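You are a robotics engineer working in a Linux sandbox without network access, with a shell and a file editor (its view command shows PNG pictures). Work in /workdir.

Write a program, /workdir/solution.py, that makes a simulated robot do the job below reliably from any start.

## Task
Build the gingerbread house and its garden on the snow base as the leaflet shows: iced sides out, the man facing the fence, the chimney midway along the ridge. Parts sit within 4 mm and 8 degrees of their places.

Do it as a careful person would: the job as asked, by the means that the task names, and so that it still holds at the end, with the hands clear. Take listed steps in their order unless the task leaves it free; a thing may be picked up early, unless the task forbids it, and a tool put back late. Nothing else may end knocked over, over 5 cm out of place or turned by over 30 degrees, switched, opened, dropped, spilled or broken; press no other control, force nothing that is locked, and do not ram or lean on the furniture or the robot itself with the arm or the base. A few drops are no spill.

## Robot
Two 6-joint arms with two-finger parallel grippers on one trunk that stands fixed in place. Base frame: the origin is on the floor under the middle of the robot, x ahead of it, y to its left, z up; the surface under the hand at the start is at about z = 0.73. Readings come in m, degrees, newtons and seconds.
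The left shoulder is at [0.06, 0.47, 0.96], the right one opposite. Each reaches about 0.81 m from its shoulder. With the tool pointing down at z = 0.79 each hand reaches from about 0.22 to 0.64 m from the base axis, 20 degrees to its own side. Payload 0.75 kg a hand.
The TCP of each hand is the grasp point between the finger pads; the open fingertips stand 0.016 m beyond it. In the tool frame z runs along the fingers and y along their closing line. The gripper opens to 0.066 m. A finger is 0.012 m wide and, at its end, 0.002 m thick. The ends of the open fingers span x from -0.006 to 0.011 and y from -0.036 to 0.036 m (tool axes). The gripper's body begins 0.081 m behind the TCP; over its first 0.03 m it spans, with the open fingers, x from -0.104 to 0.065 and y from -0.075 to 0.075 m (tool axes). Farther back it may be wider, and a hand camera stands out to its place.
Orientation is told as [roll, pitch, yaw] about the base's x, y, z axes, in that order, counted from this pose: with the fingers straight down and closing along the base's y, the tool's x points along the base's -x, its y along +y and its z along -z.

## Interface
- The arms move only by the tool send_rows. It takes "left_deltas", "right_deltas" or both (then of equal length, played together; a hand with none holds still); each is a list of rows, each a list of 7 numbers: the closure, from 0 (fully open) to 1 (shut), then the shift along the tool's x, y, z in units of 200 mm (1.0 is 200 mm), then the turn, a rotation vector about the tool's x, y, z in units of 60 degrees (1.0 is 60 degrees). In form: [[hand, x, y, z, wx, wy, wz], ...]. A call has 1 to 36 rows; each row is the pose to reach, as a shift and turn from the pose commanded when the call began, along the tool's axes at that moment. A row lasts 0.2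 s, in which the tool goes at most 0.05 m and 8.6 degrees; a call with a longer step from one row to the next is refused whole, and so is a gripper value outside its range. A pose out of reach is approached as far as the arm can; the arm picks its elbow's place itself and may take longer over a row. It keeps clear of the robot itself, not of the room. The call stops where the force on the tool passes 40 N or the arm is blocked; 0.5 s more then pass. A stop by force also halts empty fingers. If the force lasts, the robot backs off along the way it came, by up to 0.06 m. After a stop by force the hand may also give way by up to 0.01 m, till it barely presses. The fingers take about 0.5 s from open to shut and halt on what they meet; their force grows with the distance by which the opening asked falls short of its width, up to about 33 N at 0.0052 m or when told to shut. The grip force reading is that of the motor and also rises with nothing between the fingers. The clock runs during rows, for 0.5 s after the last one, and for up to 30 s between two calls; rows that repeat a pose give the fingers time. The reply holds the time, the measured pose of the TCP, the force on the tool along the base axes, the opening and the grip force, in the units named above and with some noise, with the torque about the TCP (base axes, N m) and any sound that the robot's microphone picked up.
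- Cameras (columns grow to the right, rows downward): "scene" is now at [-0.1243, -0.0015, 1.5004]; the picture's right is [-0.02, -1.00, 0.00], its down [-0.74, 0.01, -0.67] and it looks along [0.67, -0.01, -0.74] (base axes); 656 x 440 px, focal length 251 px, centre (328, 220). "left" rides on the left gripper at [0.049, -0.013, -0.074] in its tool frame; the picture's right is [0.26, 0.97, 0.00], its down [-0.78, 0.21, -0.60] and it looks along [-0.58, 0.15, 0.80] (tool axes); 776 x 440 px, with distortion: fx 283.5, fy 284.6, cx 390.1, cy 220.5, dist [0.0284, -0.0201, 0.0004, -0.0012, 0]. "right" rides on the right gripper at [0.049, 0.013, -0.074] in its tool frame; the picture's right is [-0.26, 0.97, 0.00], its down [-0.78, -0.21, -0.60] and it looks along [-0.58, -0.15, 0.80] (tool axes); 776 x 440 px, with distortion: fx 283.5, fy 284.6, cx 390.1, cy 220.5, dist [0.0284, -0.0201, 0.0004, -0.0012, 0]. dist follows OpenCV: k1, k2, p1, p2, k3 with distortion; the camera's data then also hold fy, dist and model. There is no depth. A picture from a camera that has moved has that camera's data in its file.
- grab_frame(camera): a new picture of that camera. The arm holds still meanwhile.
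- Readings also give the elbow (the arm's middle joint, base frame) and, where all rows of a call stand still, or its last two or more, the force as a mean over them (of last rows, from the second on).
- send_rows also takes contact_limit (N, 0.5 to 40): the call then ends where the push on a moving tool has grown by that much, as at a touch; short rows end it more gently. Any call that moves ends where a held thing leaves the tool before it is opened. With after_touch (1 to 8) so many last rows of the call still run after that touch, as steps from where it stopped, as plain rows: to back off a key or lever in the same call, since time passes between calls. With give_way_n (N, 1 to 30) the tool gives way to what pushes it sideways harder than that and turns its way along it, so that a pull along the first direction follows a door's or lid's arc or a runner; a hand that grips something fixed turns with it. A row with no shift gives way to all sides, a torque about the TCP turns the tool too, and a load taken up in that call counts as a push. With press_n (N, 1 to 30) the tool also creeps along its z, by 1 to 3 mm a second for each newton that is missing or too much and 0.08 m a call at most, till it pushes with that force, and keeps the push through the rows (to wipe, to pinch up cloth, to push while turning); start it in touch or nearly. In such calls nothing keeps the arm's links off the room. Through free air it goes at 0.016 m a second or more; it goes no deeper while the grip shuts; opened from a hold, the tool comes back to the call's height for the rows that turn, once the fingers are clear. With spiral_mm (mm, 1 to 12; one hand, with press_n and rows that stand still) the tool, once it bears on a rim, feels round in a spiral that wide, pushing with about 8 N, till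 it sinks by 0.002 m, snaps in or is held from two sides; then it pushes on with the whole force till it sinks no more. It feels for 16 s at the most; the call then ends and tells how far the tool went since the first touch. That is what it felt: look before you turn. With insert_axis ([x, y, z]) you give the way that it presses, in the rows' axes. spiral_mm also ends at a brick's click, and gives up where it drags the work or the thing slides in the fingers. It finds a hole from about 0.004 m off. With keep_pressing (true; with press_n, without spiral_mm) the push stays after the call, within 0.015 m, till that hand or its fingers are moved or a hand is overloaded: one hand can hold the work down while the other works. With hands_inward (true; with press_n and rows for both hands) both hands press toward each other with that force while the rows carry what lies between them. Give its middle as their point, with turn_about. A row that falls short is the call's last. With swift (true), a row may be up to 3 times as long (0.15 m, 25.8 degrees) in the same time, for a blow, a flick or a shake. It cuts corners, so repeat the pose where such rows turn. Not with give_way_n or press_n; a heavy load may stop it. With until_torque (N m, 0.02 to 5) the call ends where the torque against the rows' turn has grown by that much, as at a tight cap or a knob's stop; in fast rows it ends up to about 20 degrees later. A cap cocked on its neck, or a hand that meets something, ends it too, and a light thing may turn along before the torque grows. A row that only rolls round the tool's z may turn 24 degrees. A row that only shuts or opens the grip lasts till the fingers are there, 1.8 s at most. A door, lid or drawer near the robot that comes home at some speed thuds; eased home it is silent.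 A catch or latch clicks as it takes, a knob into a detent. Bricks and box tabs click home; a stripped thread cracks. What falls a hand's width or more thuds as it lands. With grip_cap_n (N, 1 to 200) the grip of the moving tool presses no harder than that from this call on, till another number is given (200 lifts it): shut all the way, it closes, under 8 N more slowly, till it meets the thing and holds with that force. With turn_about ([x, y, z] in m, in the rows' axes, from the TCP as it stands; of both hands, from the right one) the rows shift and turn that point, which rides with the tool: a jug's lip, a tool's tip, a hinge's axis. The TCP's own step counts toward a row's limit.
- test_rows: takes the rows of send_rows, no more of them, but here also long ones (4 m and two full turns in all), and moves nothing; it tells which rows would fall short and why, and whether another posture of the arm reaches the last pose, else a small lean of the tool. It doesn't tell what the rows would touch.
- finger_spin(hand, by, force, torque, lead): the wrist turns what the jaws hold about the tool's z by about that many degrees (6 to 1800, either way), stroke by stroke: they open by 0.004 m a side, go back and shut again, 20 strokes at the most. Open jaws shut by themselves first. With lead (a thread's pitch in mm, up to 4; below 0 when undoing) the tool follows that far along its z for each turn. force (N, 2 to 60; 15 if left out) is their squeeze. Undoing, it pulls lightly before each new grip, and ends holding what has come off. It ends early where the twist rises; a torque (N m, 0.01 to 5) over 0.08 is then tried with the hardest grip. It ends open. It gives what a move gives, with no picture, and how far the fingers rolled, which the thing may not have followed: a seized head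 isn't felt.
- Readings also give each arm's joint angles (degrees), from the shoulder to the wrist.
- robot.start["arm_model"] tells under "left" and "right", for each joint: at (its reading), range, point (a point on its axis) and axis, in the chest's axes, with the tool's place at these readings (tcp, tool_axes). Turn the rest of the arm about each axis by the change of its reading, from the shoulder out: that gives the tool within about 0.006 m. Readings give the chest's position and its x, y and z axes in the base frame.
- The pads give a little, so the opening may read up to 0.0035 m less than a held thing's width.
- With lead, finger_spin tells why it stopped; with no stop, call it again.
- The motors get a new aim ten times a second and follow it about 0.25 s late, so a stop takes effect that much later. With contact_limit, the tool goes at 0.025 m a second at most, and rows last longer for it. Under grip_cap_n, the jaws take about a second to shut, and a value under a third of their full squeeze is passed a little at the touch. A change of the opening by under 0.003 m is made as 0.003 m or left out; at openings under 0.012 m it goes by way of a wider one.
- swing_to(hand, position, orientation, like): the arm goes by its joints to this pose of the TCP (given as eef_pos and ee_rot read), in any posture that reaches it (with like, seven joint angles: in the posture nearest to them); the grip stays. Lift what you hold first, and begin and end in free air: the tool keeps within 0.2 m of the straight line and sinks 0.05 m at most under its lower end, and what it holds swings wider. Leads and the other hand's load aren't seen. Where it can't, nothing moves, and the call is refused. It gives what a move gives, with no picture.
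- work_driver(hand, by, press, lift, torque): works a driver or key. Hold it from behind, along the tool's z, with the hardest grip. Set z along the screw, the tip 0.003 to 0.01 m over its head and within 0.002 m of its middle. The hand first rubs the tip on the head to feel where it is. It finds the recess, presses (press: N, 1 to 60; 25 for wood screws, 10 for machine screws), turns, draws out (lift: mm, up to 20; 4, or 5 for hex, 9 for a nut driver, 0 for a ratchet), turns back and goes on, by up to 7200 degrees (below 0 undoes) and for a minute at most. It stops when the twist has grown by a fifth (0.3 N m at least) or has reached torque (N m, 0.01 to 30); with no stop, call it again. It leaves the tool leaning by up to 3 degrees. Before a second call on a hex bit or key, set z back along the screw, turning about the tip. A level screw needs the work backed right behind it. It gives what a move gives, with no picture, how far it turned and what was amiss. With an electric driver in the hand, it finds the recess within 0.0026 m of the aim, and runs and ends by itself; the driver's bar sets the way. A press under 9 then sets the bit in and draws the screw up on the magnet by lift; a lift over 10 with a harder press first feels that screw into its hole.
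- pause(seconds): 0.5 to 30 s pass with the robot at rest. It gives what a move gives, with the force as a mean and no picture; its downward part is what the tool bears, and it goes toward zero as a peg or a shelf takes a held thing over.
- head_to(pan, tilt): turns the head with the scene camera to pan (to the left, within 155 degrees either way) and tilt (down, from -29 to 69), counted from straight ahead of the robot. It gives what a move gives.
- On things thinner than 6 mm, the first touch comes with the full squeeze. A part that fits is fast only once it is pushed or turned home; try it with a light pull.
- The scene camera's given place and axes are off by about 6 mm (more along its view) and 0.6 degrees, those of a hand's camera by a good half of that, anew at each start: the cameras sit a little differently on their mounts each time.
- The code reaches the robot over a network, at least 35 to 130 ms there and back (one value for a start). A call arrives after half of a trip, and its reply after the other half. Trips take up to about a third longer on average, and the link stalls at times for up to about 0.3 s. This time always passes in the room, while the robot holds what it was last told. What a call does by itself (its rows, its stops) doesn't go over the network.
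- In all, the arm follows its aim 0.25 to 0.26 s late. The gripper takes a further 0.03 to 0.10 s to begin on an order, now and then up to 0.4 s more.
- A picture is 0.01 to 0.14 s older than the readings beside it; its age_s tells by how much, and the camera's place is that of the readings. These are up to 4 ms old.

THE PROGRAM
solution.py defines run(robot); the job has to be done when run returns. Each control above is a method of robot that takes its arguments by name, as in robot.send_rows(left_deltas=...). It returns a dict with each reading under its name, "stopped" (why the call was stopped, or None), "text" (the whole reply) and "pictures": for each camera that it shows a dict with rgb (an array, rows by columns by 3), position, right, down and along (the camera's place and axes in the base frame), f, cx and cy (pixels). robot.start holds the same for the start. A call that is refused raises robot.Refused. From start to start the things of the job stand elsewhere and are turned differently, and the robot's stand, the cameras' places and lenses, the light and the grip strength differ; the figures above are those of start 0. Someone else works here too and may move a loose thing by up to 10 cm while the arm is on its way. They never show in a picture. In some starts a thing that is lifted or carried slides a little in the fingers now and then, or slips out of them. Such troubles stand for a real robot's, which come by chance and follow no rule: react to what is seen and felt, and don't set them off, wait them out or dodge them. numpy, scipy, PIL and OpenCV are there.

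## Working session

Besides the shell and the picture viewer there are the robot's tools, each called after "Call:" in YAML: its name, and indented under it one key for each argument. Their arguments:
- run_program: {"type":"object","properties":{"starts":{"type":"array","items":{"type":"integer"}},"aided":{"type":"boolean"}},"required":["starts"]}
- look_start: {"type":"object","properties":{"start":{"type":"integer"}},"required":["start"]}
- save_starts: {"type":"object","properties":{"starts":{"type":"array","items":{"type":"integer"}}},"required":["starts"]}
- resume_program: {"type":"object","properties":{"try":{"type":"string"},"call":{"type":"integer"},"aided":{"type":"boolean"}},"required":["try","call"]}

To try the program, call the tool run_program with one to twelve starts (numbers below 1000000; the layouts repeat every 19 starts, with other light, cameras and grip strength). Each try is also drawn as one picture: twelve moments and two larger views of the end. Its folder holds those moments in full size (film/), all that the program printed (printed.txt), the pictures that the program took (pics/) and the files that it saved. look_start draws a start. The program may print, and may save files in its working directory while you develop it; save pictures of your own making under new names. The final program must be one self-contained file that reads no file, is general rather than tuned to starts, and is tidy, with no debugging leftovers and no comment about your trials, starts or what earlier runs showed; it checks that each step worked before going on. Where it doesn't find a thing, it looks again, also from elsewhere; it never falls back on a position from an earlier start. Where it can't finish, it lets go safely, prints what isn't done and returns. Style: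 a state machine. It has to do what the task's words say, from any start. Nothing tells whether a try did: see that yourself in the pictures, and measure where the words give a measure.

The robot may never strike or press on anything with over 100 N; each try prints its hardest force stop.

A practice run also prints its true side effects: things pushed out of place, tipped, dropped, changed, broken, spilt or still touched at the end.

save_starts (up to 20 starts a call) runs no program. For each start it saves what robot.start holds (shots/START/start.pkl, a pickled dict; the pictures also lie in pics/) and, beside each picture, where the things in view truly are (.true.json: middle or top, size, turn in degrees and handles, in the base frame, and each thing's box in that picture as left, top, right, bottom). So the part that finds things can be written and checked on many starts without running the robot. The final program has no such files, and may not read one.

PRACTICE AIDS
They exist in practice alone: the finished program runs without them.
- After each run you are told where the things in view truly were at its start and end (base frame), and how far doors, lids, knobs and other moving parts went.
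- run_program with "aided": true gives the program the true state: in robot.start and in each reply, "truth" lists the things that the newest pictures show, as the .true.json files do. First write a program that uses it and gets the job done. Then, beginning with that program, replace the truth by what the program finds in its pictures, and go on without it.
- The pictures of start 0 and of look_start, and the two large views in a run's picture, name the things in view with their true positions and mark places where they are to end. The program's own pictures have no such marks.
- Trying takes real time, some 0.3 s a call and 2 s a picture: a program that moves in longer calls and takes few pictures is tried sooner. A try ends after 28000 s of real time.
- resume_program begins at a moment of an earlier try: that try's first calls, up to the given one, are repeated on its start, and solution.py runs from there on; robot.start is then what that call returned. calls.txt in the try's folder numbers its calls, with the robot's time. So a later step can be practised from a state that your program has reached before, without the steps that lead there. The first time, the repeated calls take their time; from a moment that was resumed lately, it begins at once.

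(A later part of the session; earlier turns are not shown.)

```bash
cd /workdir && ls runs | tail -15 && sed -n 1,400p runs/061_start346/trace.txt | awk '$1>=470' | head -200
```

```text
059_start337
060_start327
060_start336
061_start338
061_start339
061_start340
061_start341
061_start342
061_start343
061_start344
061_start345
061_start346
061_start349
061_start354
061_start368
SURVEY [None] call 0 t=0 real=0 cpu=1
      mat ok | #4s e27 q0.82 s62 z1.6 d62.1/0.6
      plate rack ok | #4s e24 q0.85 s30 z1.6 d4.5/0.1
      garden rack ok | #4s e29 q0.96 s47 z2.2 d3.6/0.4
      block ok | #4s e5 q0.70 s9 z1.9 d5.5/0.3
      base ok | #4s e19 q0.67 s63 z1.0 d0.3/0.1
TAKE_BEARINGS [None] call 4 t=8 real=22 cpu=5
      plate rack ok | #6l e9 q0.60 s81 z3.2 d17.5/4.9
      base ok | #8l e53 q0.92 s168 z2.8 d5.5/1.0
      base ok | #10l e61 q0.94 s209 z1.2 d1.1/0.5
      garden rack ok | #13r e37 q0.82 s122 z1.8 d7.2/3.1
      base ok | #15r e56 q0.93 s169 z1.8 d3.3/0.1
      base ok | #17r e62 q0.96 s178 z1.2 d1.6/0.2
    base [ 479.    20.   755.    -0.3    0.1 -132. ] []
CHOOSE [None] call 18 t=42 real=53 cpu=6
SLIDE_BASE [left wall] call 18 t=42 real=53 cpu=6
      base ok | #20l e43 q0.82 s140 z1.3 d1.6/0.4
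      base ok | #22l e49 q0.86 s120 z1.6 d0.6/0.1
      nudge #23 0 [0.8] [0.8]
      base ok | #26r e56 q0.93 s173 z2.4 d2.7/1.0
      base ok | #28r e58 q0.92 s168 z2.1 d0.9/0.3
      nudge #29 0 [0.3] [0.3]
      base ok | #35l e47 q0.89 s127 z1.7 d7.5/7.2 | #36r e30 q0.70 s159 z2.0 d6.9/7.0
      base ok | #38l e41 q0.84 s105 z2.4 d5.0/8.7 | #39r e37 q0.74 s153 z1.1 d5.3/8.6
      base ok | #41l e52 q0.87 s147 z1.6 d0.7/0.2 | #42r e59 q0.91 s172 z1.4 d0.3/0.2
    base [454.9  99.2 752.9  -0.    0.2 -92.4] []
CHOOSE [left wall] call 45 t=83 real=126 cpu=13
    grasp left [-3.7 60.  -0.  90.   0.   0. ] 0.0 final [420.1 325.  774.9]
APPROACH [left wall] call 45 t=83 real=126 cpu=13
      plate rack ok | #48l e31 q0.85 s63 z2.6 d3.4/0.4
      wall ok | #48l e28 q0.90 s42 z1.6 d1.2/0.6
      plate rack ok | #50l e29 q0.73 s66 z1.1 d0.6/0.1
      wall ok | #50l e29 q0.81 s40 z0.6 d0.2/0.2
GRIP [left wall] call 50 t=89 real=132 cpu=13
      wall ok | #55l e25 q0.86 s37 z0.9 d0.9/0.7
    held [ 1.1 -0.   1.5 -0.7 -0.1  0.1] 5.8
STEER [left wall] call 55 t=96 real=142 cpu=14
BRING [left wall] call 55 t=96 real=142 cpu=14
POST [left wall] call 57 t=102 real=148 cpu=14
      base ok | #60l e50 q0.89 s125 z1.2 d1.5/0.4 | #61r e57 q0.95 s132 z1.1 d0.4/0.4
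      wall ok | #60l e36 q0.96 s37 z0.7 d0.2/0.2 | #61r e32 q0.89 s37 z1.3 d1.0/0.5
    held [ 0.9  0.1  2.4 -0.5 -0.5  0. ] 5.8
ALIGN [left wall] call 61 t=108 real=157 cpu=15
      base ok | #63l e51 q0.87 s124 z0.5 d0.1/0.0 | #64r e60 q0.94 s130 z0.3 d0.1/0.0
      wall ok | #63l e36 q0.95 s38 z0.4 d0.1/0.1 | #64r e35 q0.91 s39 z0.6 d0.1/0.1
      seat #65 [-0.2 12.8 -0.5  0.1  0.1 -0.1] [1.2, -1.0, 0.0]
      nudge #65 0 [-0.5 -0.2] [-0.5 -0.2]
    held [ 0.9  0.2  2.5 -0.5 -0.5 -0. ] 5.8
INSERT [left wall] call 65 t=111 real=163 cpu=16
      seat #65 [-0.2 12.8 -0.5  0.1  0.1 -0.1] [1.2, -1.0, 0.0]
      seat #66 [ 1.   4.8 -0.2  0.  -0.1  0.1] [-0.4, 1.2, 0.9]
      seat #67 [ 0.2  0.8 -0.6  0.2 -0.1 -0.1] [-1.3, 2.5, 5.6]
      seat #68 [ 0.2  0.8 -0.7  0.2 -0.1 -0.1] [-0.8, 1.8, 6.4]
      seat #69 [-0.3  0.8 -0.9  0.2 -0.1 -0.2] [1.7, -0.1, 8.4]
      base ok | #70l e48 q0.87 s109 z0.9 d0.3/0.1 | #71r e56 q0.92 s127 z0.5 d0.3/0.0
      wall ok | #70l e31 q0.96 s29 z1.2 d0.3/0.4 | #71r e35 q0.92 s38 z1.1 d0.3/0.2
      seat #71 [-0.8  0.6 -0.9 -0.2 -0.2 -0.5] 
    held [ 0.9  0.1  2.3 -0.1 -0.4 -0. ] 5.8
RELEASE [left wall] call 71 t=119 real=178 cpu=16
INSPECT [left wall] call 73 t=123 real=183 cpu=16
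      base ok | #74l e58 q0.96 s115 z0.9 d0.4/0.1 | #75r e58 q0.93 s127 z0.7 d0.1/0.0
      wall ok | #74l e35 q0.94 s57 z0.8 d0.4/0.9 | #75r e40 q0.97 s41 z0.8 d0.7/0.9
    RESULT left wall True jams 1 [0.7 0.9] [ 0.2  0.5 -0.5] true None
CHOOSE [left wall] call 75 t=123 real=185 cpu=17
    grasp left [  -0.6   60.4   -0.   -15.7  119.3 -119.3] 0.2 final [473.5 325.3 774.1]
APPROACH [right wall] call 75 t=123 real=185 cpu=17
      plate rack ok | #78l e29 q0.70 s117 z1.3 d0.4/0.5
      wall ok | #78l e15 q0.70 s39 z1.6 d0.6/1.7
      plate rack ok | #80l e24 q0.63 s115 z0.8 d0.3/0.1
      wall ok | #80l e23 q0.75 s41 z1.4 d0.4/0.4
GRIP [right wall] call 80 t=130 real=192 cpu=18
      wall ok | #85l e23 q0.80 s29 z0.6 d0.3/0.4
    held [-1.3  0.2  0.8 -0.3 -0.   0.1] 5.8
STEER [right wall] call 85 t=138 real=204 cpu=18
BRING [right wall] call 85 t=138 real=204 cpu=18
POST [right wall] call 88 t=149 real=217 cpu=19
      base ok | #90l e43 q0.90 s81 z0.8 d0.5/0.3 | #91r e49 q0.85 s170 z1.3 d0.9/0.3
      wall ok | #90l e24 q0.81 s32 z1.1 d0.6/0.2 | #91r e34 q0.85 s53 z1.9 d0.8/0.4
    held [-0.7 -0.   0.8 -0.2  0.1  0. ] 5.8
ALIGN [right wall] call 91 t=153 real=225 cpu=20
      base ok | #93l e38 q0.94 s44 z1.2 d0.4/0.1 | #94r e52 q0.84 s165 z0.4 d0.0/0.1
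      wall ok | #93l e33 q0.92 s37 z1.3 d0.1/0.1 | #94r e37 q0.85 s56 z1.1 d0.3/0.2
      seat #95 [-0.9 14.   0.3 -0.1  0.1 -0. ] [-3.7, 4.1, 1.2]
      nudge #99 4 [-0.3  0.9] [ 0.4 -0.5]
    held [-0.7 -0.1  0.6 -0.2  0.2  0.1] 5.8
INSERT [right wall] call 99 t=160 real=234 cpu=20
      seat #99 [ 0.4 15.4 -0.4  0.1  0.1  0.1] [2.0, -3.2, -0.7]
      seat #100 [-0.8  5.7 -0.4  0.2  0.  -0.3] [0.4, -1.1, 0.5]
      seat #101 [ 0.6 -0.2  0.1 -0.1  0.3 -0. ] [-0.3, 0.0, 4.8]
      base ok | #102l e41 q0.91 s60 z1.4 d0.4/0.2 | #103r e53 q0.86 s167 z0.5 d0.1/0.1
      wall ok | #102l e24 q0.85 s26 z1.3 d0.2/0.2 | #103r e37 q0.86 s54 z1.1 d0.4/0.1
      seat #103 [ 1.  -0.2  0.5 -0.4  0.2  0. ] 
    held [-0.6 -0.1  0.4 -0.4  0.2  0. ] 5.8
RELEASE [right wall] call 103 t=164 real=244 cpu=21
INSPECT [right wall] call 105 t=168 real=250 cpu=21
      base ok | #106l e50 q0.92 s102 z1.9 d0.5/0.3 | #107r e54 q0.86 s164 z0.8 d0.2/0.1
      wall ok | #106l e30 q0.88 s38 z1.1 d1.4/0.9 | #107r e35 q0.90 s56 z1.2 d1.3/0.3
    RESULT right wall True jams 1 [1.4 0.9] [ 0.1  1.2 -0.7] true None
CHOOSE [right wall] call 107 t=168 real=252 cpu=22
    grasp left [   6.4  107.1   -0.   -10.7 -122.   122. ] 0.2 final [630.  322.  794.8]
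APPROACH [back gable] call 107 t=168 real=252 cpu=22
      plate rack ok | #110l e22 q0.68 s154 z1.6 d3.7/0.7
      back gable ok | #110l e19 q0.81 s27 z0.8 d0.6/0.4
      plate rack ok | #112l e26 q0.70 s145 z1.3 d2.5/0.1
      back gable ok | #112l e19 q0.76 s33 z1.8 d0.8/0.3
GRIP [back gable] call 112 t=176 real=259 cpu=23
      back gable ok | #119l e22 q0.84 s27 z2.3 d2.0/2.3
    held [ 0.6  0.5  0.9 -1.9  0.7 -1.1] 6.0
STEER [back gable] call 119 t=186 real=272 cpu=23
BRING [back gable] call 119 t=186 real=272 cpu=23
POST [back gable] call 121 t=194 real=282 cpu=23
      base ok | #123l e53 q0.96 s110 z2.3 d3.5/0.5 | #124r e51 q0.93 s105 z1.3 d2.4/0.7
      wall ok | #123l e16 q0.98 s11 z0.6 d0.2/0.6 | #124r e28 q0.98 s26 z2.0 d0.3/0.7
      wall ok | #123l e27 q0.95 s28 z2.9 d0.4/1.1 | #124r e25 q0.88 s31 z2.0 d0.5/0.6
      back gable ok | #123l e28 q0.95 s32 z2.9 d1.4/2.0 | #124r e47 q0.89 s110 z1.2 d1.2/1.8
    held [ 1.5  0.   0.5 -0.6 -0.5 -0.2] 6.0
ALIGN [back gable] call 124 t=200 real=292 cpu=26
      base ok | #127l e58 q0.99 s113 z2.8 d1.7/0.3 | #128r e54 q0.94 s96 z1.0 d0.4/0.1
      wall ok | #127l e11 q1.00 s6 z0.7 d0.3/0.2 | #128r e23 q0.96 s20 z1.6 d0.5/0.2
      wall ok | #127l e29 q0.97 s37 z0.4 d0.7/1.1 | #128r e-12 q0.16 s32 z0.5 d0.8/1.0
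      back gable ok | #127l e13 q0.63 s30 z1.8 d2.4/0.3 | #128r e28 q0.75 s72 z1.4 d2.6/0.5
      seat #129 [ 1.1 40.7 -2.1  0.   0.1 -0.1] [-2.1, 2.2, -1.3]
      seat #130 [-1.  34.3 -0.3 -0.1 -0.  -0.2] [-1.2, 1.0, 0.8]
      nudge #136 6 [-0.9  0.4] [-1.4 -1.5]
    held [ 3.2 -0.3 -1.4 -0.6 -0.4  0.1] 6.0
INSERT [back gable] call 136 t=214 real=323 cpu=27
      seat #136 [-1.3 33.1  1.6 -0.3  0.1 -0.2] [5.7, -3.2, -1.0]
      seat #137 [-0.2 34.1  1.9 -0.7  0.  -0.3] [-3.8, 2.9, -1.1]
      seat #138 [ 0.9 23.8 -0.1  0.3 -0.1  0.2] [2.0, -1.7, 1.5]
      seat #139 [ 0.8 18.1 -0.  -0.1  0.  -0.1] [-2.9, 1.1, -1.3]
      seat #140 [ 0.6  8.9 -0.5  0.1  0.  -0.1] [0.1, 1.1, 2.3]
      seat #141 [ 1.4  0.4 -0.5  0.   0.   0. ] [-0.2, 1.8, 1.1]
      base ok | #142l e58 q0.97 s124 z1.5 d1.8/0.2 | #143r e57 q0.98 s99 z0.7 d0.3/0.1
      wall ok | #142l e0 q0.00 s1 z0.0 d1.7/2.9 | #143r e17 q1.00 s18 z0.8 d1.7/2.9
      wall ok | #142l e32 q0.95 s40 z0.6 d1.6/2.1 | #143r e22 q0.87 s22 z1.0 d1.7/2.2
      back gable ok | #142l e4 q0.49 s26 z2.0 d2.3/0.3 | #143r e34 q0.88 s56 z1.0 d2.4/0.5
      seat #143 [ 0.   2.   0.7 -0.2 -0.2  0. ] 
    held [ 1.4 -0.2 -0.  -0.7 -0.3 -0.2] 6.0
RELEASE [back gable] call 143 t=226 real=358 cpu=29
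INSPECT [back gable] call 145 t=232 real=366 cpu=29
      base ok | #146l e58 q0.99 s128 z1.5 d2.7/0.1 | #147r e56 q0.95 s102 z0.5 d0.2/0.0
      wall ok | #146l e12 q1.00 s6 z0.3 d1.3/2.4 | #147r e14 q0.98 s17 z0.5 d1.6/2.5
      wall ok | #146l e29 q0.95 s37 z0.5 d1.4/2.3 | #147r e18 q0.83 s18 z0.6 d1.4/2.4
      back gable ok | #146l e14 q0.66 s31 z1.8 d0.8/0.4 | #147r e37 q0.88 s65 z0.8 d0.7/0.8
    RESULT back gable True jams 1 [1.6 0.4] [ 0.8  1.3 -0.6] true None
CHOOSE [back gable] call 147 t=232 real=371 cpu=31
    grasp left [  -4.8  107.7   -0.   -29.6  110.4 -110.4] 0.9 final [684.5 320.5 795.9]
APPROACH [front gable] call 147 t=232 real=371 cpu=31
      plate rack ok | #150l e31 q0.90 s53 z2.7 d2.2/0.8
      front gable ok | #150l e20 q0.78 s33 z1.3 d0.9/0.9
      plate rack ok | #152l e33 q0.81 s60 z1.8 d1.0/0.1
      front gable ok | #152l e23 q0.74 s41 z1.0 d0.5/0.1
GRIP [front gable] call 152 t=242 real=380 cpu=32
      front gable ok | #157l e17 q0.74 s38 z1.2 d3.1/0.8
    held [-2.9  0.1  0.8 -0.2 -0.5 -0.7] 6.0
STEER [front gable] call 157 t=250 real=392 cpu=32
BRING [front gable] call 157 t=250 real=392 cpu=32
POST [front gable] call 159 t=256 real=401 cpu=32
      base ok | #161l e28 q0.87 s41 z2.0 d2.2/0.5 | #162r e59 q0.94 s143 z1.3 d1.4/0.3
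      wall ok | #162r e18 q0.95 s15 z1.1 d0.4/0.4
      wall ok | #161l e19 q0.90 s18 z1.1 d0.4/0.1 | #162r e16 q0.91 s14 z1.0 d0.3/0.4
      front gable ok | #161l e19 q0.81 s30 z3.1 d0.6/0.9 | #162r e44 q0.84 s137 z1.6 d1.4/1.3
    held [-3.  -0.1  1.1  0.5 -0.6 -0.5] 6.0
ALIGN [front gable] call 162 t=258 real=407 cpu=34
      base ok | #165l e40 q0.92 s53 z1.0 d0.3/0.2 | #166r e62 q0.94 s141 z0.8 d0.2/0.1
      wall ok | #165l e7 q1.00 s5 z0.3 d0.1/0.1 | #166r e14 q0.93 s11 z0.4 d0.1/0.1
      wall ok | #165l e32 q1.00 s23 z1.6 d0.4/0.2 | #166r e14 q0.91 s11 z0.5 d0.3/0.3
      front gable ok | #165l e17 q0.76 s22 z0.7 d0.2/0.2 | #166r e50 q0.91 s91 z1.3 d0.5/0.3
      seat #167 [ 0.9 35.9  1.1 -0.  -0.1  0. ] [0.0, 0.3, 0.3]
      nudge #173 6 [-0.8  1.1] [-0.9  0.8]
    held [-3.1 -0.1  1.1  0.6 -0.8 -0.4] 6.0
INSERT [front gable] call 173 t=269 real=426 cpu=35
      seat #173 [ 0.9 36.1  0.8 -0.  -0.1  0.1] [2.2, -1.4, -1.4]
      seat #174 [ 0.9 26.8  1.6 -0.1 -0.3  0.1] [-2.1, 0.8, 0.8]
      seat #175 [ 1.1 18.5  0.6 -0.1 -0.4 -0. ] [-0.8, 0.0, 0.3]
      seat #176 [ 1.  10.3  0.7 -0.1 -0.4 -0. ] [-0.2, -0.6, 0.7]
      seat #177 [ 1.2  1.9  0.5 -0.  -0.5 -0. ] [0.6, -0.4, 2.0]
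      seat #178 [ 0.8 -1.  -0.  -0.1 -0.2 -0.1] [-0.2, 0.4, 1.0]
      base ok | #179l e40 q0.88 s63 z1.3 d0.8/0.2 | #180r e57 q0.92 s136 z1.2 d0.2/0.2
      wall ok | #179l e14 q0.84 s18 z2.3 d0.7/0.8 | #180r e12 q1.00 s8 z1.4 d0.8/0.8
      wall ok | #179l e21 q0.98 s19 z2.4 d0.7/0.3 | #180r e6 q0.86 s5 z0.8 d0.6/0.4
      front gable ok | #179l e-1 q0.37 s19 z1.3 d0.5/0.4 | #180r e42 q0.93 s72 z0.5 d0.6/0.5
      seat #180 [-0.1 -0.9 -0.6 -0.1  0.3 -0. ] 
    held [-3.2 -0.1  0.6  0.8 -0.7  0. ] 6.0
RELEASE [front gable] call 180 t=278 real=449 cpu=36
INSPECT [front gable] call 182 t=283 real=457 cpu=36
      base ok | #183l e41 q0.91 s58 z0.7 d0.3/0.1 | #184r e59 q0.92 s138 z0.9 d0.3/0.1
      wall ok | #183l e8 q0.63 s17 z0.5 d0.3/0.1 | #184r e12 q1.00 s8 z0.6 d0.2/0.1
      wall ok | #183l e21 q0.98 s17 z1.1 d0.1/0.4 | #184r e7 q0.91 s5 z0.3 d0.1/0.4
      front gable ok | #183l e7 q0.60 s25 z2.5 d1.1/0.3 | #184r e46 q0.93 s83 z0.7 d0.9/0.5
    RESULT front gable True jams 1 [1.6 0.2] [ 0.3  1.2 -1. ] true None
CHOOSE [front gable] call 184 t=283 real=461 cpu=38
    grasp left [  4.8  89.7  -0.   87.8 -23.5 -23.5] 0.9 final [529.2 323.2 782.1]
APPROACH [left roof panel] call 184 t=283 real=461 cpu=38
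      plate rack ok | #187l e46 q0.82 s185 z1.8 d2.6/0.5
      roof ok | #187l e29 q0.96 s37 z0.6 d0.3/0.5
      plate rack ok | #189l e40 q0.75 s206 z2.0 d0.7/0.3
      roof ok | #189l e34 q0.97 s36 z1.1 d0.5/0.2
GRIP [left roof panel] call 189 t=294 real=472 cpu=38
      roof ok | #194l e15 q0.76 s31 z1.6 d1.7/1.7
```

```bash
cd /workdir && grep -n "call 4[7-9][0-9]\|call 5[0-9][0-9]\|call 6[0-9][0-9]" runs/061_start346/trace.txt | head -80
```

```text
535:SCAN [right lollipop] call 470 t=727 real=1238 cpu=88
540:EXAMINE [right lollipop] call 473 t=733 real=1245 cpu=89
550:CHOOSE [right lollipop] call 477 t=742 real=1258 cpu=94
551:BEGIN_SEARCH [right lollipop] call 477 t=742 real=1258 cpu=94
554:SCAN [right lollipop] call 479 t=750 real=1265 cpu=94
559:SCAN [right lollipop] call 481 t=756 real=1271 cpu=95
563:EXAMINE [right lollipop] call 483 t=763 real=1280 cpu=96
574:CHOOSE [right lollipop] call 487 t=777 real=1296 cpu=101
576:APPROACH [right lollipop] call 487 t=777 real=1298 cpu=103
581:GRIP [right lollipop] call 491 t=786 real=1306 cpu=103
584:STEER [right lollipop] call 497 t=795 real=1325 cpu=103
585:BRING [right lollipop] call 497 t=795 real=1325 cpu=103
588:BACK_OFF [right lollipop] call 499 t=798 real=1334 cpu=103
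589:STEER [right lollipop] call 501 t=802 real=1347 cpu=103
590:BRING [right lollipop] call 501 t=802 real=1347 cpu=103
591:POST [right lollipop] call 503 t=807 real=1360 cpu=104
595:STEER [right lollipop] call 506 t=813 real=1372 cpu=105
596:HAND_OVER [right lollipop] call 506 t=813 real=1372 cpu=105
598:APPROACH [right lollipop] call 509 t=831 real=1400 cpu=107
601:GRIP [right lollipop] call 515 t=837 real=1413 cpu=108
604:STEER [right lollipop] call 522 t=847 real=1427 cpu=109
605:HAND_OVER [right lollipop] call 522 t=847 real=1427 cpu=109
607:APPROACH [right lollipop] call 524 t=858 real=1444 cpu=111
610:GRIP [right lollipop] call 530 t=866 real=1459 cpu=112
613:STEER [right lollipop] call 537 t=876 real=1475 cpu=113
614:BRING [right lollipop] call 537 t=876 real=1475 cpu=113
615:POST [right lollipop] call 540 t=888 real=1497 cpu=115
619:ALIGN [right lollipop] call 544 t=892 real=1506 cpu=116
626:BALANCE [right lollipop] call 551 t=900 real=1520 cpu=117
636:RELEASE [right lollipop] call 558 t=905 real=1537 cpu=117
638:INSPECT [right lollipop] call 560 t=909 real=1544 cpu=117
642:CHOOSE [right lollipop] call 562 t=909 real=1546 cpu=118
644:APPROACH [left lollipop] call 562 t=909 real=1548 cpu=119
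647:CHOOSE [left lollipop] call 564 t=914 real=1553 cpu=119
648:CHOOSE [left lollipop] call 564 t=914 real=1555 cpu=121
649:CHOOSE [left lollipop] call 564 t=914 real=1556 cpu=122
650:CHOOSE [left lollipop] call 564 t=914 real=1558 cpu=124
651:CHOOSE [left lollipop] call 564 t=914 real=1560 cpu=126
652:CHOOSE [left lollipop] call 564 t=914 real=1562 cpu=127
653:CHOOSE [left lollipop] call 564 t=914 real=1564 cpu=129
654:CHOOSE [left lollipop] call 564 t=914 real=1566 cpu=131
655:CHOOSE [left lollipop] call 564 t=914 real=1568 cpu=133
656:CHOOSE [left lollipop] call 564 t=914 real=1569 cpu=135
657:CHOOSE [left lollipop] call 564 t=914 real=1571 cpu=136
658:CHOOSE [left lollipop] call 564 t=914 real=1573 cpu=138
659:CHOOSE [left lollipop] call 564 t=914 real=1575 cpu=140
660:CHOOSE [left lollipop] call 564 t=914 real=1577 cpu=142
661:CHOOSE [left lollipop] call 564 t=914 real=1579 cpu=143
662:CHOOSE [left lollipop] call 564 t=914 real=1581 cpu=145
663:CHOOSE [left lollipop] call 564 t=914 real=1582 cpu=147
664:CHOOSE [left lollipop] call 564 t=914 real=1584 cpu=149
665:CHOOSE [left lollipop] call 564 t=914 real=1586 cpu=150
666:CHOOSE [left lollipop] call 564 t=914 real=1588 cpu=152
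667:CHOOSE [left lollipop] call 564 t=914 real=1590 cpu=154
668:CHOOSE [left lollipop] call 564 t=914 real=1591 cpu=155
669:CHOOSE [left lollipop] call 564 t=914 real=1593 cpu=157
670:CHOOSE [left lollipop] call 564 t=914 real=1595 cpu=159
671:CHOOSE [left lollipop] call 564 t=914 real=1597 cpu=160
672:CHOOSE [left lollipop] call 564 t=914 real=1599 cpu=162
673:CHOOSE [left lollipop] call 564 t=914 real=1600 cpu=164
674:CHOOSE [left lollipop] call 564 t=914 real=1602 cpu=165
675:CHOOSE [left lollipop] call 564 t=914 real=1604 cpu=167
676:CHOOSE [left lollipop] call 564 t=914 real=1606 cpu=169
677:CHOOSE [left lollipop] call 564 t=914 real=1607 cpu=170
678:CHOOSE [left lollipop] call 564 t=914 real=1609 cpu=172
679:CHOOSE [left lollipop] call 564 t=914 real=1611 cpu=174
680:CHOOSE [left lollipop] call 564 t=914 real=1613 cpu=175
681:CHOOSE [left lollipop] call 564 t=914 real=1615 cpu=177
682:CHOOSE [left lollipop] call 564 t=914 real=1617 cpu=179
683:CHOOSE [left lollipop] call 564 t=914 real=1619 cpu=180
684:CHOOSE [left lollipop] call 564 t=914 real=1622 cpu=182
685:CHOOSE [left lollipop] call 564 t=914 real=1626 cpu=184
686:CHOOSE [left lollipop] call 564 t=914 real=1629 cpu=186
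688:APPROACH [left fence] call 564 t=914 real=1629 cpu=186
693:GRIP [left fence] call 568 t=948 real=1656 cpu=187
696:STEER [left fence] call 573 t=955 real=1666 cpu=187
697:BRING [left fence] call 573 t=955 real=1666 cpu=187
698:POST [left fence] call 575 t=959 real=1672 cpu=187
702:ALIGN [left fence] call 578 t=967 real=1685 cpu=188
709:INSERT [left fence] call 587 t=975 real=1697 cpu=189
```

```bash
cd /workdir && sed -n 500,650p runs/061_start346/trace.txt; cat runs/061_start346/printed.txt | tail -20
```

```text
      man ok | #437r e11 q0.81 s18 z0.9 d2.0/2.6
      garden rack ok | #439r e33 q0.69 s138 z0.5 d0.3/0.1
      man ok | #439r e16 q0.75 s21 z1.0 d0.4/0.7
GRIP [man] call 439 t=676 real=1147 cpu=84
      man ok | #444r e18 q0.94 s17 z0.8 d0.6/1.6
    held [ 1.6 -0.   2.9 -0.1  1.6  0.1] 6.2
STEER [man] call 444 t=684 real=1157 cpu=84
BRING [man] call 444 t=684 real=1157 cpu=84
POST [man] call 447 t=695 real=1177 cpu=84
      base ok | #449l e31 q0.79 s84 z2.4 d3.8/0.9 | #450r e44 q0.92 s69 z1.2 d0.7/0.3
      man ok | #449l e7 q0.78 s12 z2.9 d2.4/1.2 | #450r e16 q0.90 s17 z0.2 d0.4/0.6
    held [2.4 0.2 0.8 0.3 0.7 0.5] 6.2
ALIGN [man] call 450 t=700 real=1187 cpu=85
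      base ok | #452l e45 q0.86 s87 z1.2 d0.1/0.2 | #453r e46 q0.89 s80 z0.7 d0.1/0.1
      man ok | #452l e8 q0.78 s8 z1.0 d0.1/0.2 | #453r e21 q0.92 s17 z0.6 d0.1/0.1
      seat #454 [ 0.  13.  -0.3  0.   0.1  0.2] [-1.2, -1.2, 1.4]
      nudge #459 5 [-0.5 -0.4] [-0.1 -0.3]
    held [2.5 0.2 0.7 0.3 0.6 0.6] 6.2
INSERT [man] call 459 t=708 real=1201 cpu=86
      seat #459 [-0.2 13.9 -0.7 -0.   0.3  0.1] [-0.8, -0.6, -0.1]
      seat #460 [-1.3  6.3  0.1 -0.2  0.1 -0.3] [-2.0, -1.8, 1.1]
      seat #461 [-0.7  0.6 -0.3 -0.   0.1 -0.2] [0.3, -0.6, 1.1]
      base ok | #462l e45 q0.85 s93 z1.1 d0.2/0.1 | #463r e47 q0.91 s82 z0.8 d0.3/0.2
      man ok | #462l e9 q0.85 s8 z1.1 d0.4/0.2 | #463r e14 q0.83 s14 z0.6 d0.2/0.3
      seat #463 [-0.6  0.3 -0.2 -0.1  0.1 -0. ] 
    held [2.8 0.1 0.7 0.2 0.5 0.8] 6.2
RELEASE [man] call 463 t=712 real=1214 cpu=86
INSPECT [man] call 465 t=716 real=1227 cpu=87
      base ok | #466l e47 q0.86 s98 z0.6 d0.1/0.0 | #467r e47 q0.90 s77 z0.7 d0.3/0.1
      man ok | #466l e4 q0.58 s10 z0.9 d0.8/1.8 | #467r e18 q0.85 s23 z0.9 d1.1/2.1
    RESULT man True jams 1 [0.8 1.8] [ 0.6 -0.2 -0.6] true None
CHOOSE [man] call 467 t=716 real=1229 cpu=87
BEGIN_SEARCH [right lollipop] call 467 t=716 real=1229 cpu=87
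      mat ok | #470s e36 q0.93 s51 z2.8 d23.9/0.8
      base ok | #470s e15 q0.59 s49 z1.4 d1.0/0.2
SCAN [right lollipop] call 470 t=727 real=1238 cpu=88
      base ok | #473r e26 q0.99 s99 z0.7 d1.9/0.5
      garden rack ok | #473r e59 q0.98 s151 z0.9 d0.5/0.2
      block ok | #473r e29 q0.87 s49 z3.4 d3.7/0.5
      mat ok | #473r e22 q0.93 s54 z6.2 d3.7/0.4
EXAMINE [right lollipop] call 473 t=733 real=1245 cpu=89
      garden rack ok | #475r e37 q0.90 s73 z3.1 d2.7/0.5
      block ok | #475r e41 q0.93 s65 z2.4 d0.5/0.5
      mat ok | #475r e9 q0.74 s11 z0.2 d0.2/0.0
      base ok | #477r e27 q0.86 s35 z1.3 d3.3/0.4
      garden rack ok | #477r e38 q0.87 s71 z1.8 d0.9/0.3
      block ok | #477r e34 q0.95 s52 z1.7 d1.0/0.1
      mat ok | #477r e18 q1.00 s15 z2.1 d0.8/0.2
    berths [46, -34, 0, 0]
    identify lollipop near [ 678.5 -319.2  776.2] e47 [ 680.6 -327.7  770.8] [ 0.2  0.2 10. ] 
CHOOSE [right lollipop] call 477 t=742 real=1258 cpu=94
BEGIN_SEARCH [right lollipop] call 477 t=742 real=1258 cpu=94
      mat ok | #479s e36 q0.93 s50 z2.9 d24.7/0.8
      base ok | #479s e8 q0.54 s49 z2.9 d2.7/0.1
SCAN [right lollipop] call 479 t=750 real=1265 cpu=94
      base ok | #481r e37 q1.00 s42 z1.0 d1.4/0.4
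      garden rack ok | #481r e42 q0.82 s128 z2.1 d1.5/0.2
      block ok | #481r e42 q0.99 s45 z1.3 d0.7/0.1
      mat ok | #481r e9 q0.71 s11 z1.3 d0.5/0.2
SCAN [right lollipop] call 481 t=756 real=1271 cpu=95
      garden rack ok | #483r e33 q0.71 s143 z1.6 d0.9/0.5
      block ok | #483r e28 q0.94 s26 z1.0 d0.4/0.1
      mat ok | #483r e28 q0.94 s26 z0.9 d0.3/0.1
EXAMINE [right lollipop] call 483 t=763 real=1280 cpu=96
      base ok | #485r e28 q0.87 s52 z2.1 d1.7/0.7
      garden rack ok | #485r e51 q0.96 s90 z1.5 d1.4/0.3
      block ok | #485r e26 q1.00 s22 z1.0 d0.6/0.1
      mat ok | #485r e32 q0.88 s45 z3.3 d1.8/0.2
      base ok | #487r e34 q0.90 s43 z1.2 d1.0/0.4
      garden rack ok | #487r e39 q0.82 s94 z2.1 d1.5/0.5
      block ok | #487r e45 q0.99 s57 z2.0 d1.2/0.2
      mat ok | #487r e20 q0.90 s19 z1.6 d0.6/0.2
    berths [-37, -11, 0]
    identify lollipop near [ 709.9 -217.2  734.4] e75 [ 695.7 -189.2  748.2] [  0.3 -10.   -0.5] 
CHOOSE [right lollipop] call 487 t=777 real=1296 cpu=101
    grasp right [  1.8   3.1  10.  132.4  76.4 -48.2] 1.3 final [ 681.5 -327.7  770.3]
APPROACH [right lollipop] call 487 t=777 real=1298 cpu=103
      mat ok | #489r e12 q1.00 s9 z0.5 d0.1/0.1
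      lollipop ok | #489r e22 q0.93 s23 z0.6 d1.3/1.3
      mat ok | #491r e13 q1.00 s9 z0.6 d0.6/0.1
      lollipop ok | #491r e28 q0.90 s30 z0.6 d0.3/0.4
GRIP [right lollipop] call 491 t=786 real=1306 cpu=103
      lollipop ok | #497r e20 q0.77 s33 z2.1 d1.7/4.2
    held [ 0.1  0.  -0.5  2.8  3.  -0.5] 20.2
STEER [right lollipop] call 497 t=795 real=1325 cpu=103
BRING [right lollipop] call 497 t=795 real=1325 cpu=103
   STOP 499 stopped in row 6 (right hand): the arm was blocked; the commanded pose is now the measured one
blocked: stopped in row 6 (right hand): the arm was blocked; the commanded pose is now the measured one
BACK_OFF [right lollipop] call 499 t=798 real=1334 cpu=103
STEER [right lollipop] call 501 t=802 real=1347 cpu=103
BRING [right lollipop] call 501 t=802 real=1347 cpu=103
POST [right lollipop] call 503 t=807 real=1360 cpu=104
      base ok | #505l e44 q0.95 s81 z2.4 d12.0/2.6 | #506r e15 q0.86 s20 z2.3 d13.4/1.9
      lollipop ok | #505l e14 q0.73 s21 z1.1 d6.0/17.7 | #506r e27 q0.90 s43 z1.4 d7.1/17.5
    held [ 1.   0.1 -0.7  1.6 20.6  0.5] 19.9
STEER [right lollipop] call 506 t=813 real=1372 cpu=105
HAND_OVER [right lollipop] call 506 t=813 real=1372 cpu=105
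    grasp left [ -2.4   1.4 -12.2  39.  -10.4 145.5] 0.5  [409.  -61.7 945.8]
APPROACH [right lollipop] call 509 t=831 real=1400 cpu=107
      lollipop ok | #511l e5 q0.57 s15 z1.7 d2.7/0.3 | #512r e17 q0.66 s35 z1.1 d0.3/0.3
      lollipop ok | #514l e17 q0.79 s21 z0.4 d0.2/0.1 | #515r e17 q0.65 s35 z0.4 d0.2/0.2
GRIP [right lollipop] call 515 t=837 real=1413 cpu=108
      lollipop ok | #521l e12 q0.56 s54 z0.9 d1.3/0.8 | #522r e0 q0.42 s15 z0.6 d1.1/0.8
    held [ 0.3  0.  -0.5  1.1 -0.6 -0.1] 20.6
STEER [right lollipop] call 522 t=847 real=1427 cpu=109
HAND_OVER [right lollipop] call 522 t=847 real=1427 cpu=109
    grasp right [  0.9   1.6  10.5 139.3  80.4 -37.3] 0.7 final [358.6  25.6 929.3]
APPROACH [right lollipop] call 524 t=858 real=1444 cpu=111
      lollipop ok | #526r e0 q0.45 s7 z0.8 d1.3/0.9 | #527l e31 q0.83 s46 z1.8 d0.4/0.9
      lollipop ok | #529r e-1 q0.35 s13 z0.6 d0.3/0.5 | #530l e30 q0.80 s45 z0.3 d0.0/0.4
GRIP [right lollipop] call 530 t=866 real=1459 cpu=112
      lollipop ok | #536r e10 q0.59 s27 z1.0 d0.7/1.6 | #537l e11 q0.68 s19 z0.7 d1.1/1.4
    held [-0.1  0.1  0.1 -1.6  0.4 -0. ] 19.9
STEER [right lollipop] call 537 t=876 real=1475 cpu=113
BRING [right lollipop] call 537 t=876 real=1475 cpu=113
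POST [right lollipop] call 540 t=888 real=1497 cpu=115
      base ok | #543l e49 q0.96 s80 z1.4 d0.9/0.4 | #544r e33 q0.91 s44 z1.6 d1.6/0.2
      lollipop ok | #543l e13 q0.77 s14 z0.3 d0.9/0.5 | #544r e33 q0.93 s35 z1.2 d0.6/0.5
    held [ 0.2  0.2 -0.7 -1.2  0.3 -0. ] 19.9
ALIGN [right lollipop] call 544 t=892 real=1506 cpu=116
      base ok | #546l e51 q0.94 s78 z0.6 d0.2/0.1 | #547r e39 q0.93 s45 z0.8 d0.5/0.1
      lollipop ok | #546l e15 q0.86 s13 z0.7 d0.2/0.1 | #547r e34 q0.93 s34 z0.5 d0.2/0.1
      seat #548 [-0.8 -1.2 14.9 -0.2  0.1 -0.1] [8.0, 6.9, 0.4]
      nudge #548 0 [ 0.2 -0.2] [ 0.2 -0.2]
      seat #551 [ 0.5  1.3  6.9  0.3 -0.2 -0.3] [-3.6, -3.7, 0.4]
    held [ 0.2  0.1 -0.8 -1.   0.3 -0. ] 19.9
BALANCE [right lollipop] call 551 t=900 real=1520 cpu=117
      seat #551 [ 0.5  1.3  6.9  0.3 -0.2 -0.3] [-3.6, -3.7, 0.4]
      nudge #552 0 [-0.5  0.2] [-0.5  0.2]
      seat #552 [ 0.2  0.9  6.4  0.2 -0.1 -0.3] [0.7, 0.9, 1.7]
      nudge #556 3 [-1.1  2. ] [-0.4  0.6]
      seat #556 [ 0.8  0.9 -0.2  0.4 -0.3 -0.2] [6.4, 5.0, 0.4]
      base ok | #557l e50 q0.94 s71 z0.6 d0.3/0.1 | #558r e37 q0.91 s46 z0.4 d0.1/0.1
      lollipop ok | #557l e10 q0.78 s10 z0.3 d0.2/0.1 | #558r e28 q0.89 s29 z0.5 d0.2/0.1
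      seat #558 [ 0.5  0.9 -0.1  0.4 -0.2 -0.2] 
      nudge #558 0 [-0.4  0.4] [-0.4  0.4]
RELEASE [right lollipop] call 558 t=905 real=1537 cpu=117
      snug ball [ 0.  -0.5  1.1] tip [-0. -1.] hop [-0.  -1.  -0.4] x [ 0.  -0.9] bias [0. 0.]
INSPECT [right lollipop] call 560 t=909 real=1544 cpu=117
      base ok | #561l e52 q0.95 s75 z0.5 d0.1/0.1 | #562r e30 q0.89 s35 z0.8 d0.4/0.0
      lollipop ok | #561l e14 q0.81 s15 z1.7 d2.4/2.9 | #562r e21 q0.90 s23 z0.6 d1.9/2.5
    RESULT right lollipop True jams 0 [2.3 2.8] [-1.6 -1.4  0.6] true None
CHOOSE [right lollipop] call 562 t=909 real=1546 cpu=118
    grasp right [  8.1  -8.6   2.3 -67.1 -94.6  -1.4] 2.3  [ 695.7 -189.4  748. ]
APPROACH [left lollipop] call 562 t=909 real=1548 cpu=119
      mat NO | #564r e0 q0.00 s4 z0.0 d0.0/0.0
      lollipop ok | #564r e10 q0.82 s21 z3.7 d15.9/1.8
CHOOSE [left lollipop] call 564 t=914 real=1553 cpu=119
CHOOSE [left lollipop] call 564 t=914 real=1555 cpu=121
CHOOSE [left lollipop] call 564 t=914 real=1556 cpu=122
CHOOSE [left lollipop] call 564 t=914 real=1558 cpu=124
NOTES 499 stopped in row 6 (right hand): the; 506 hand lolli; 522 hand lolli; 634 not done: left lollipop
OFF [] calls 635 t 1052.6 real 1813 cpu 201
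```

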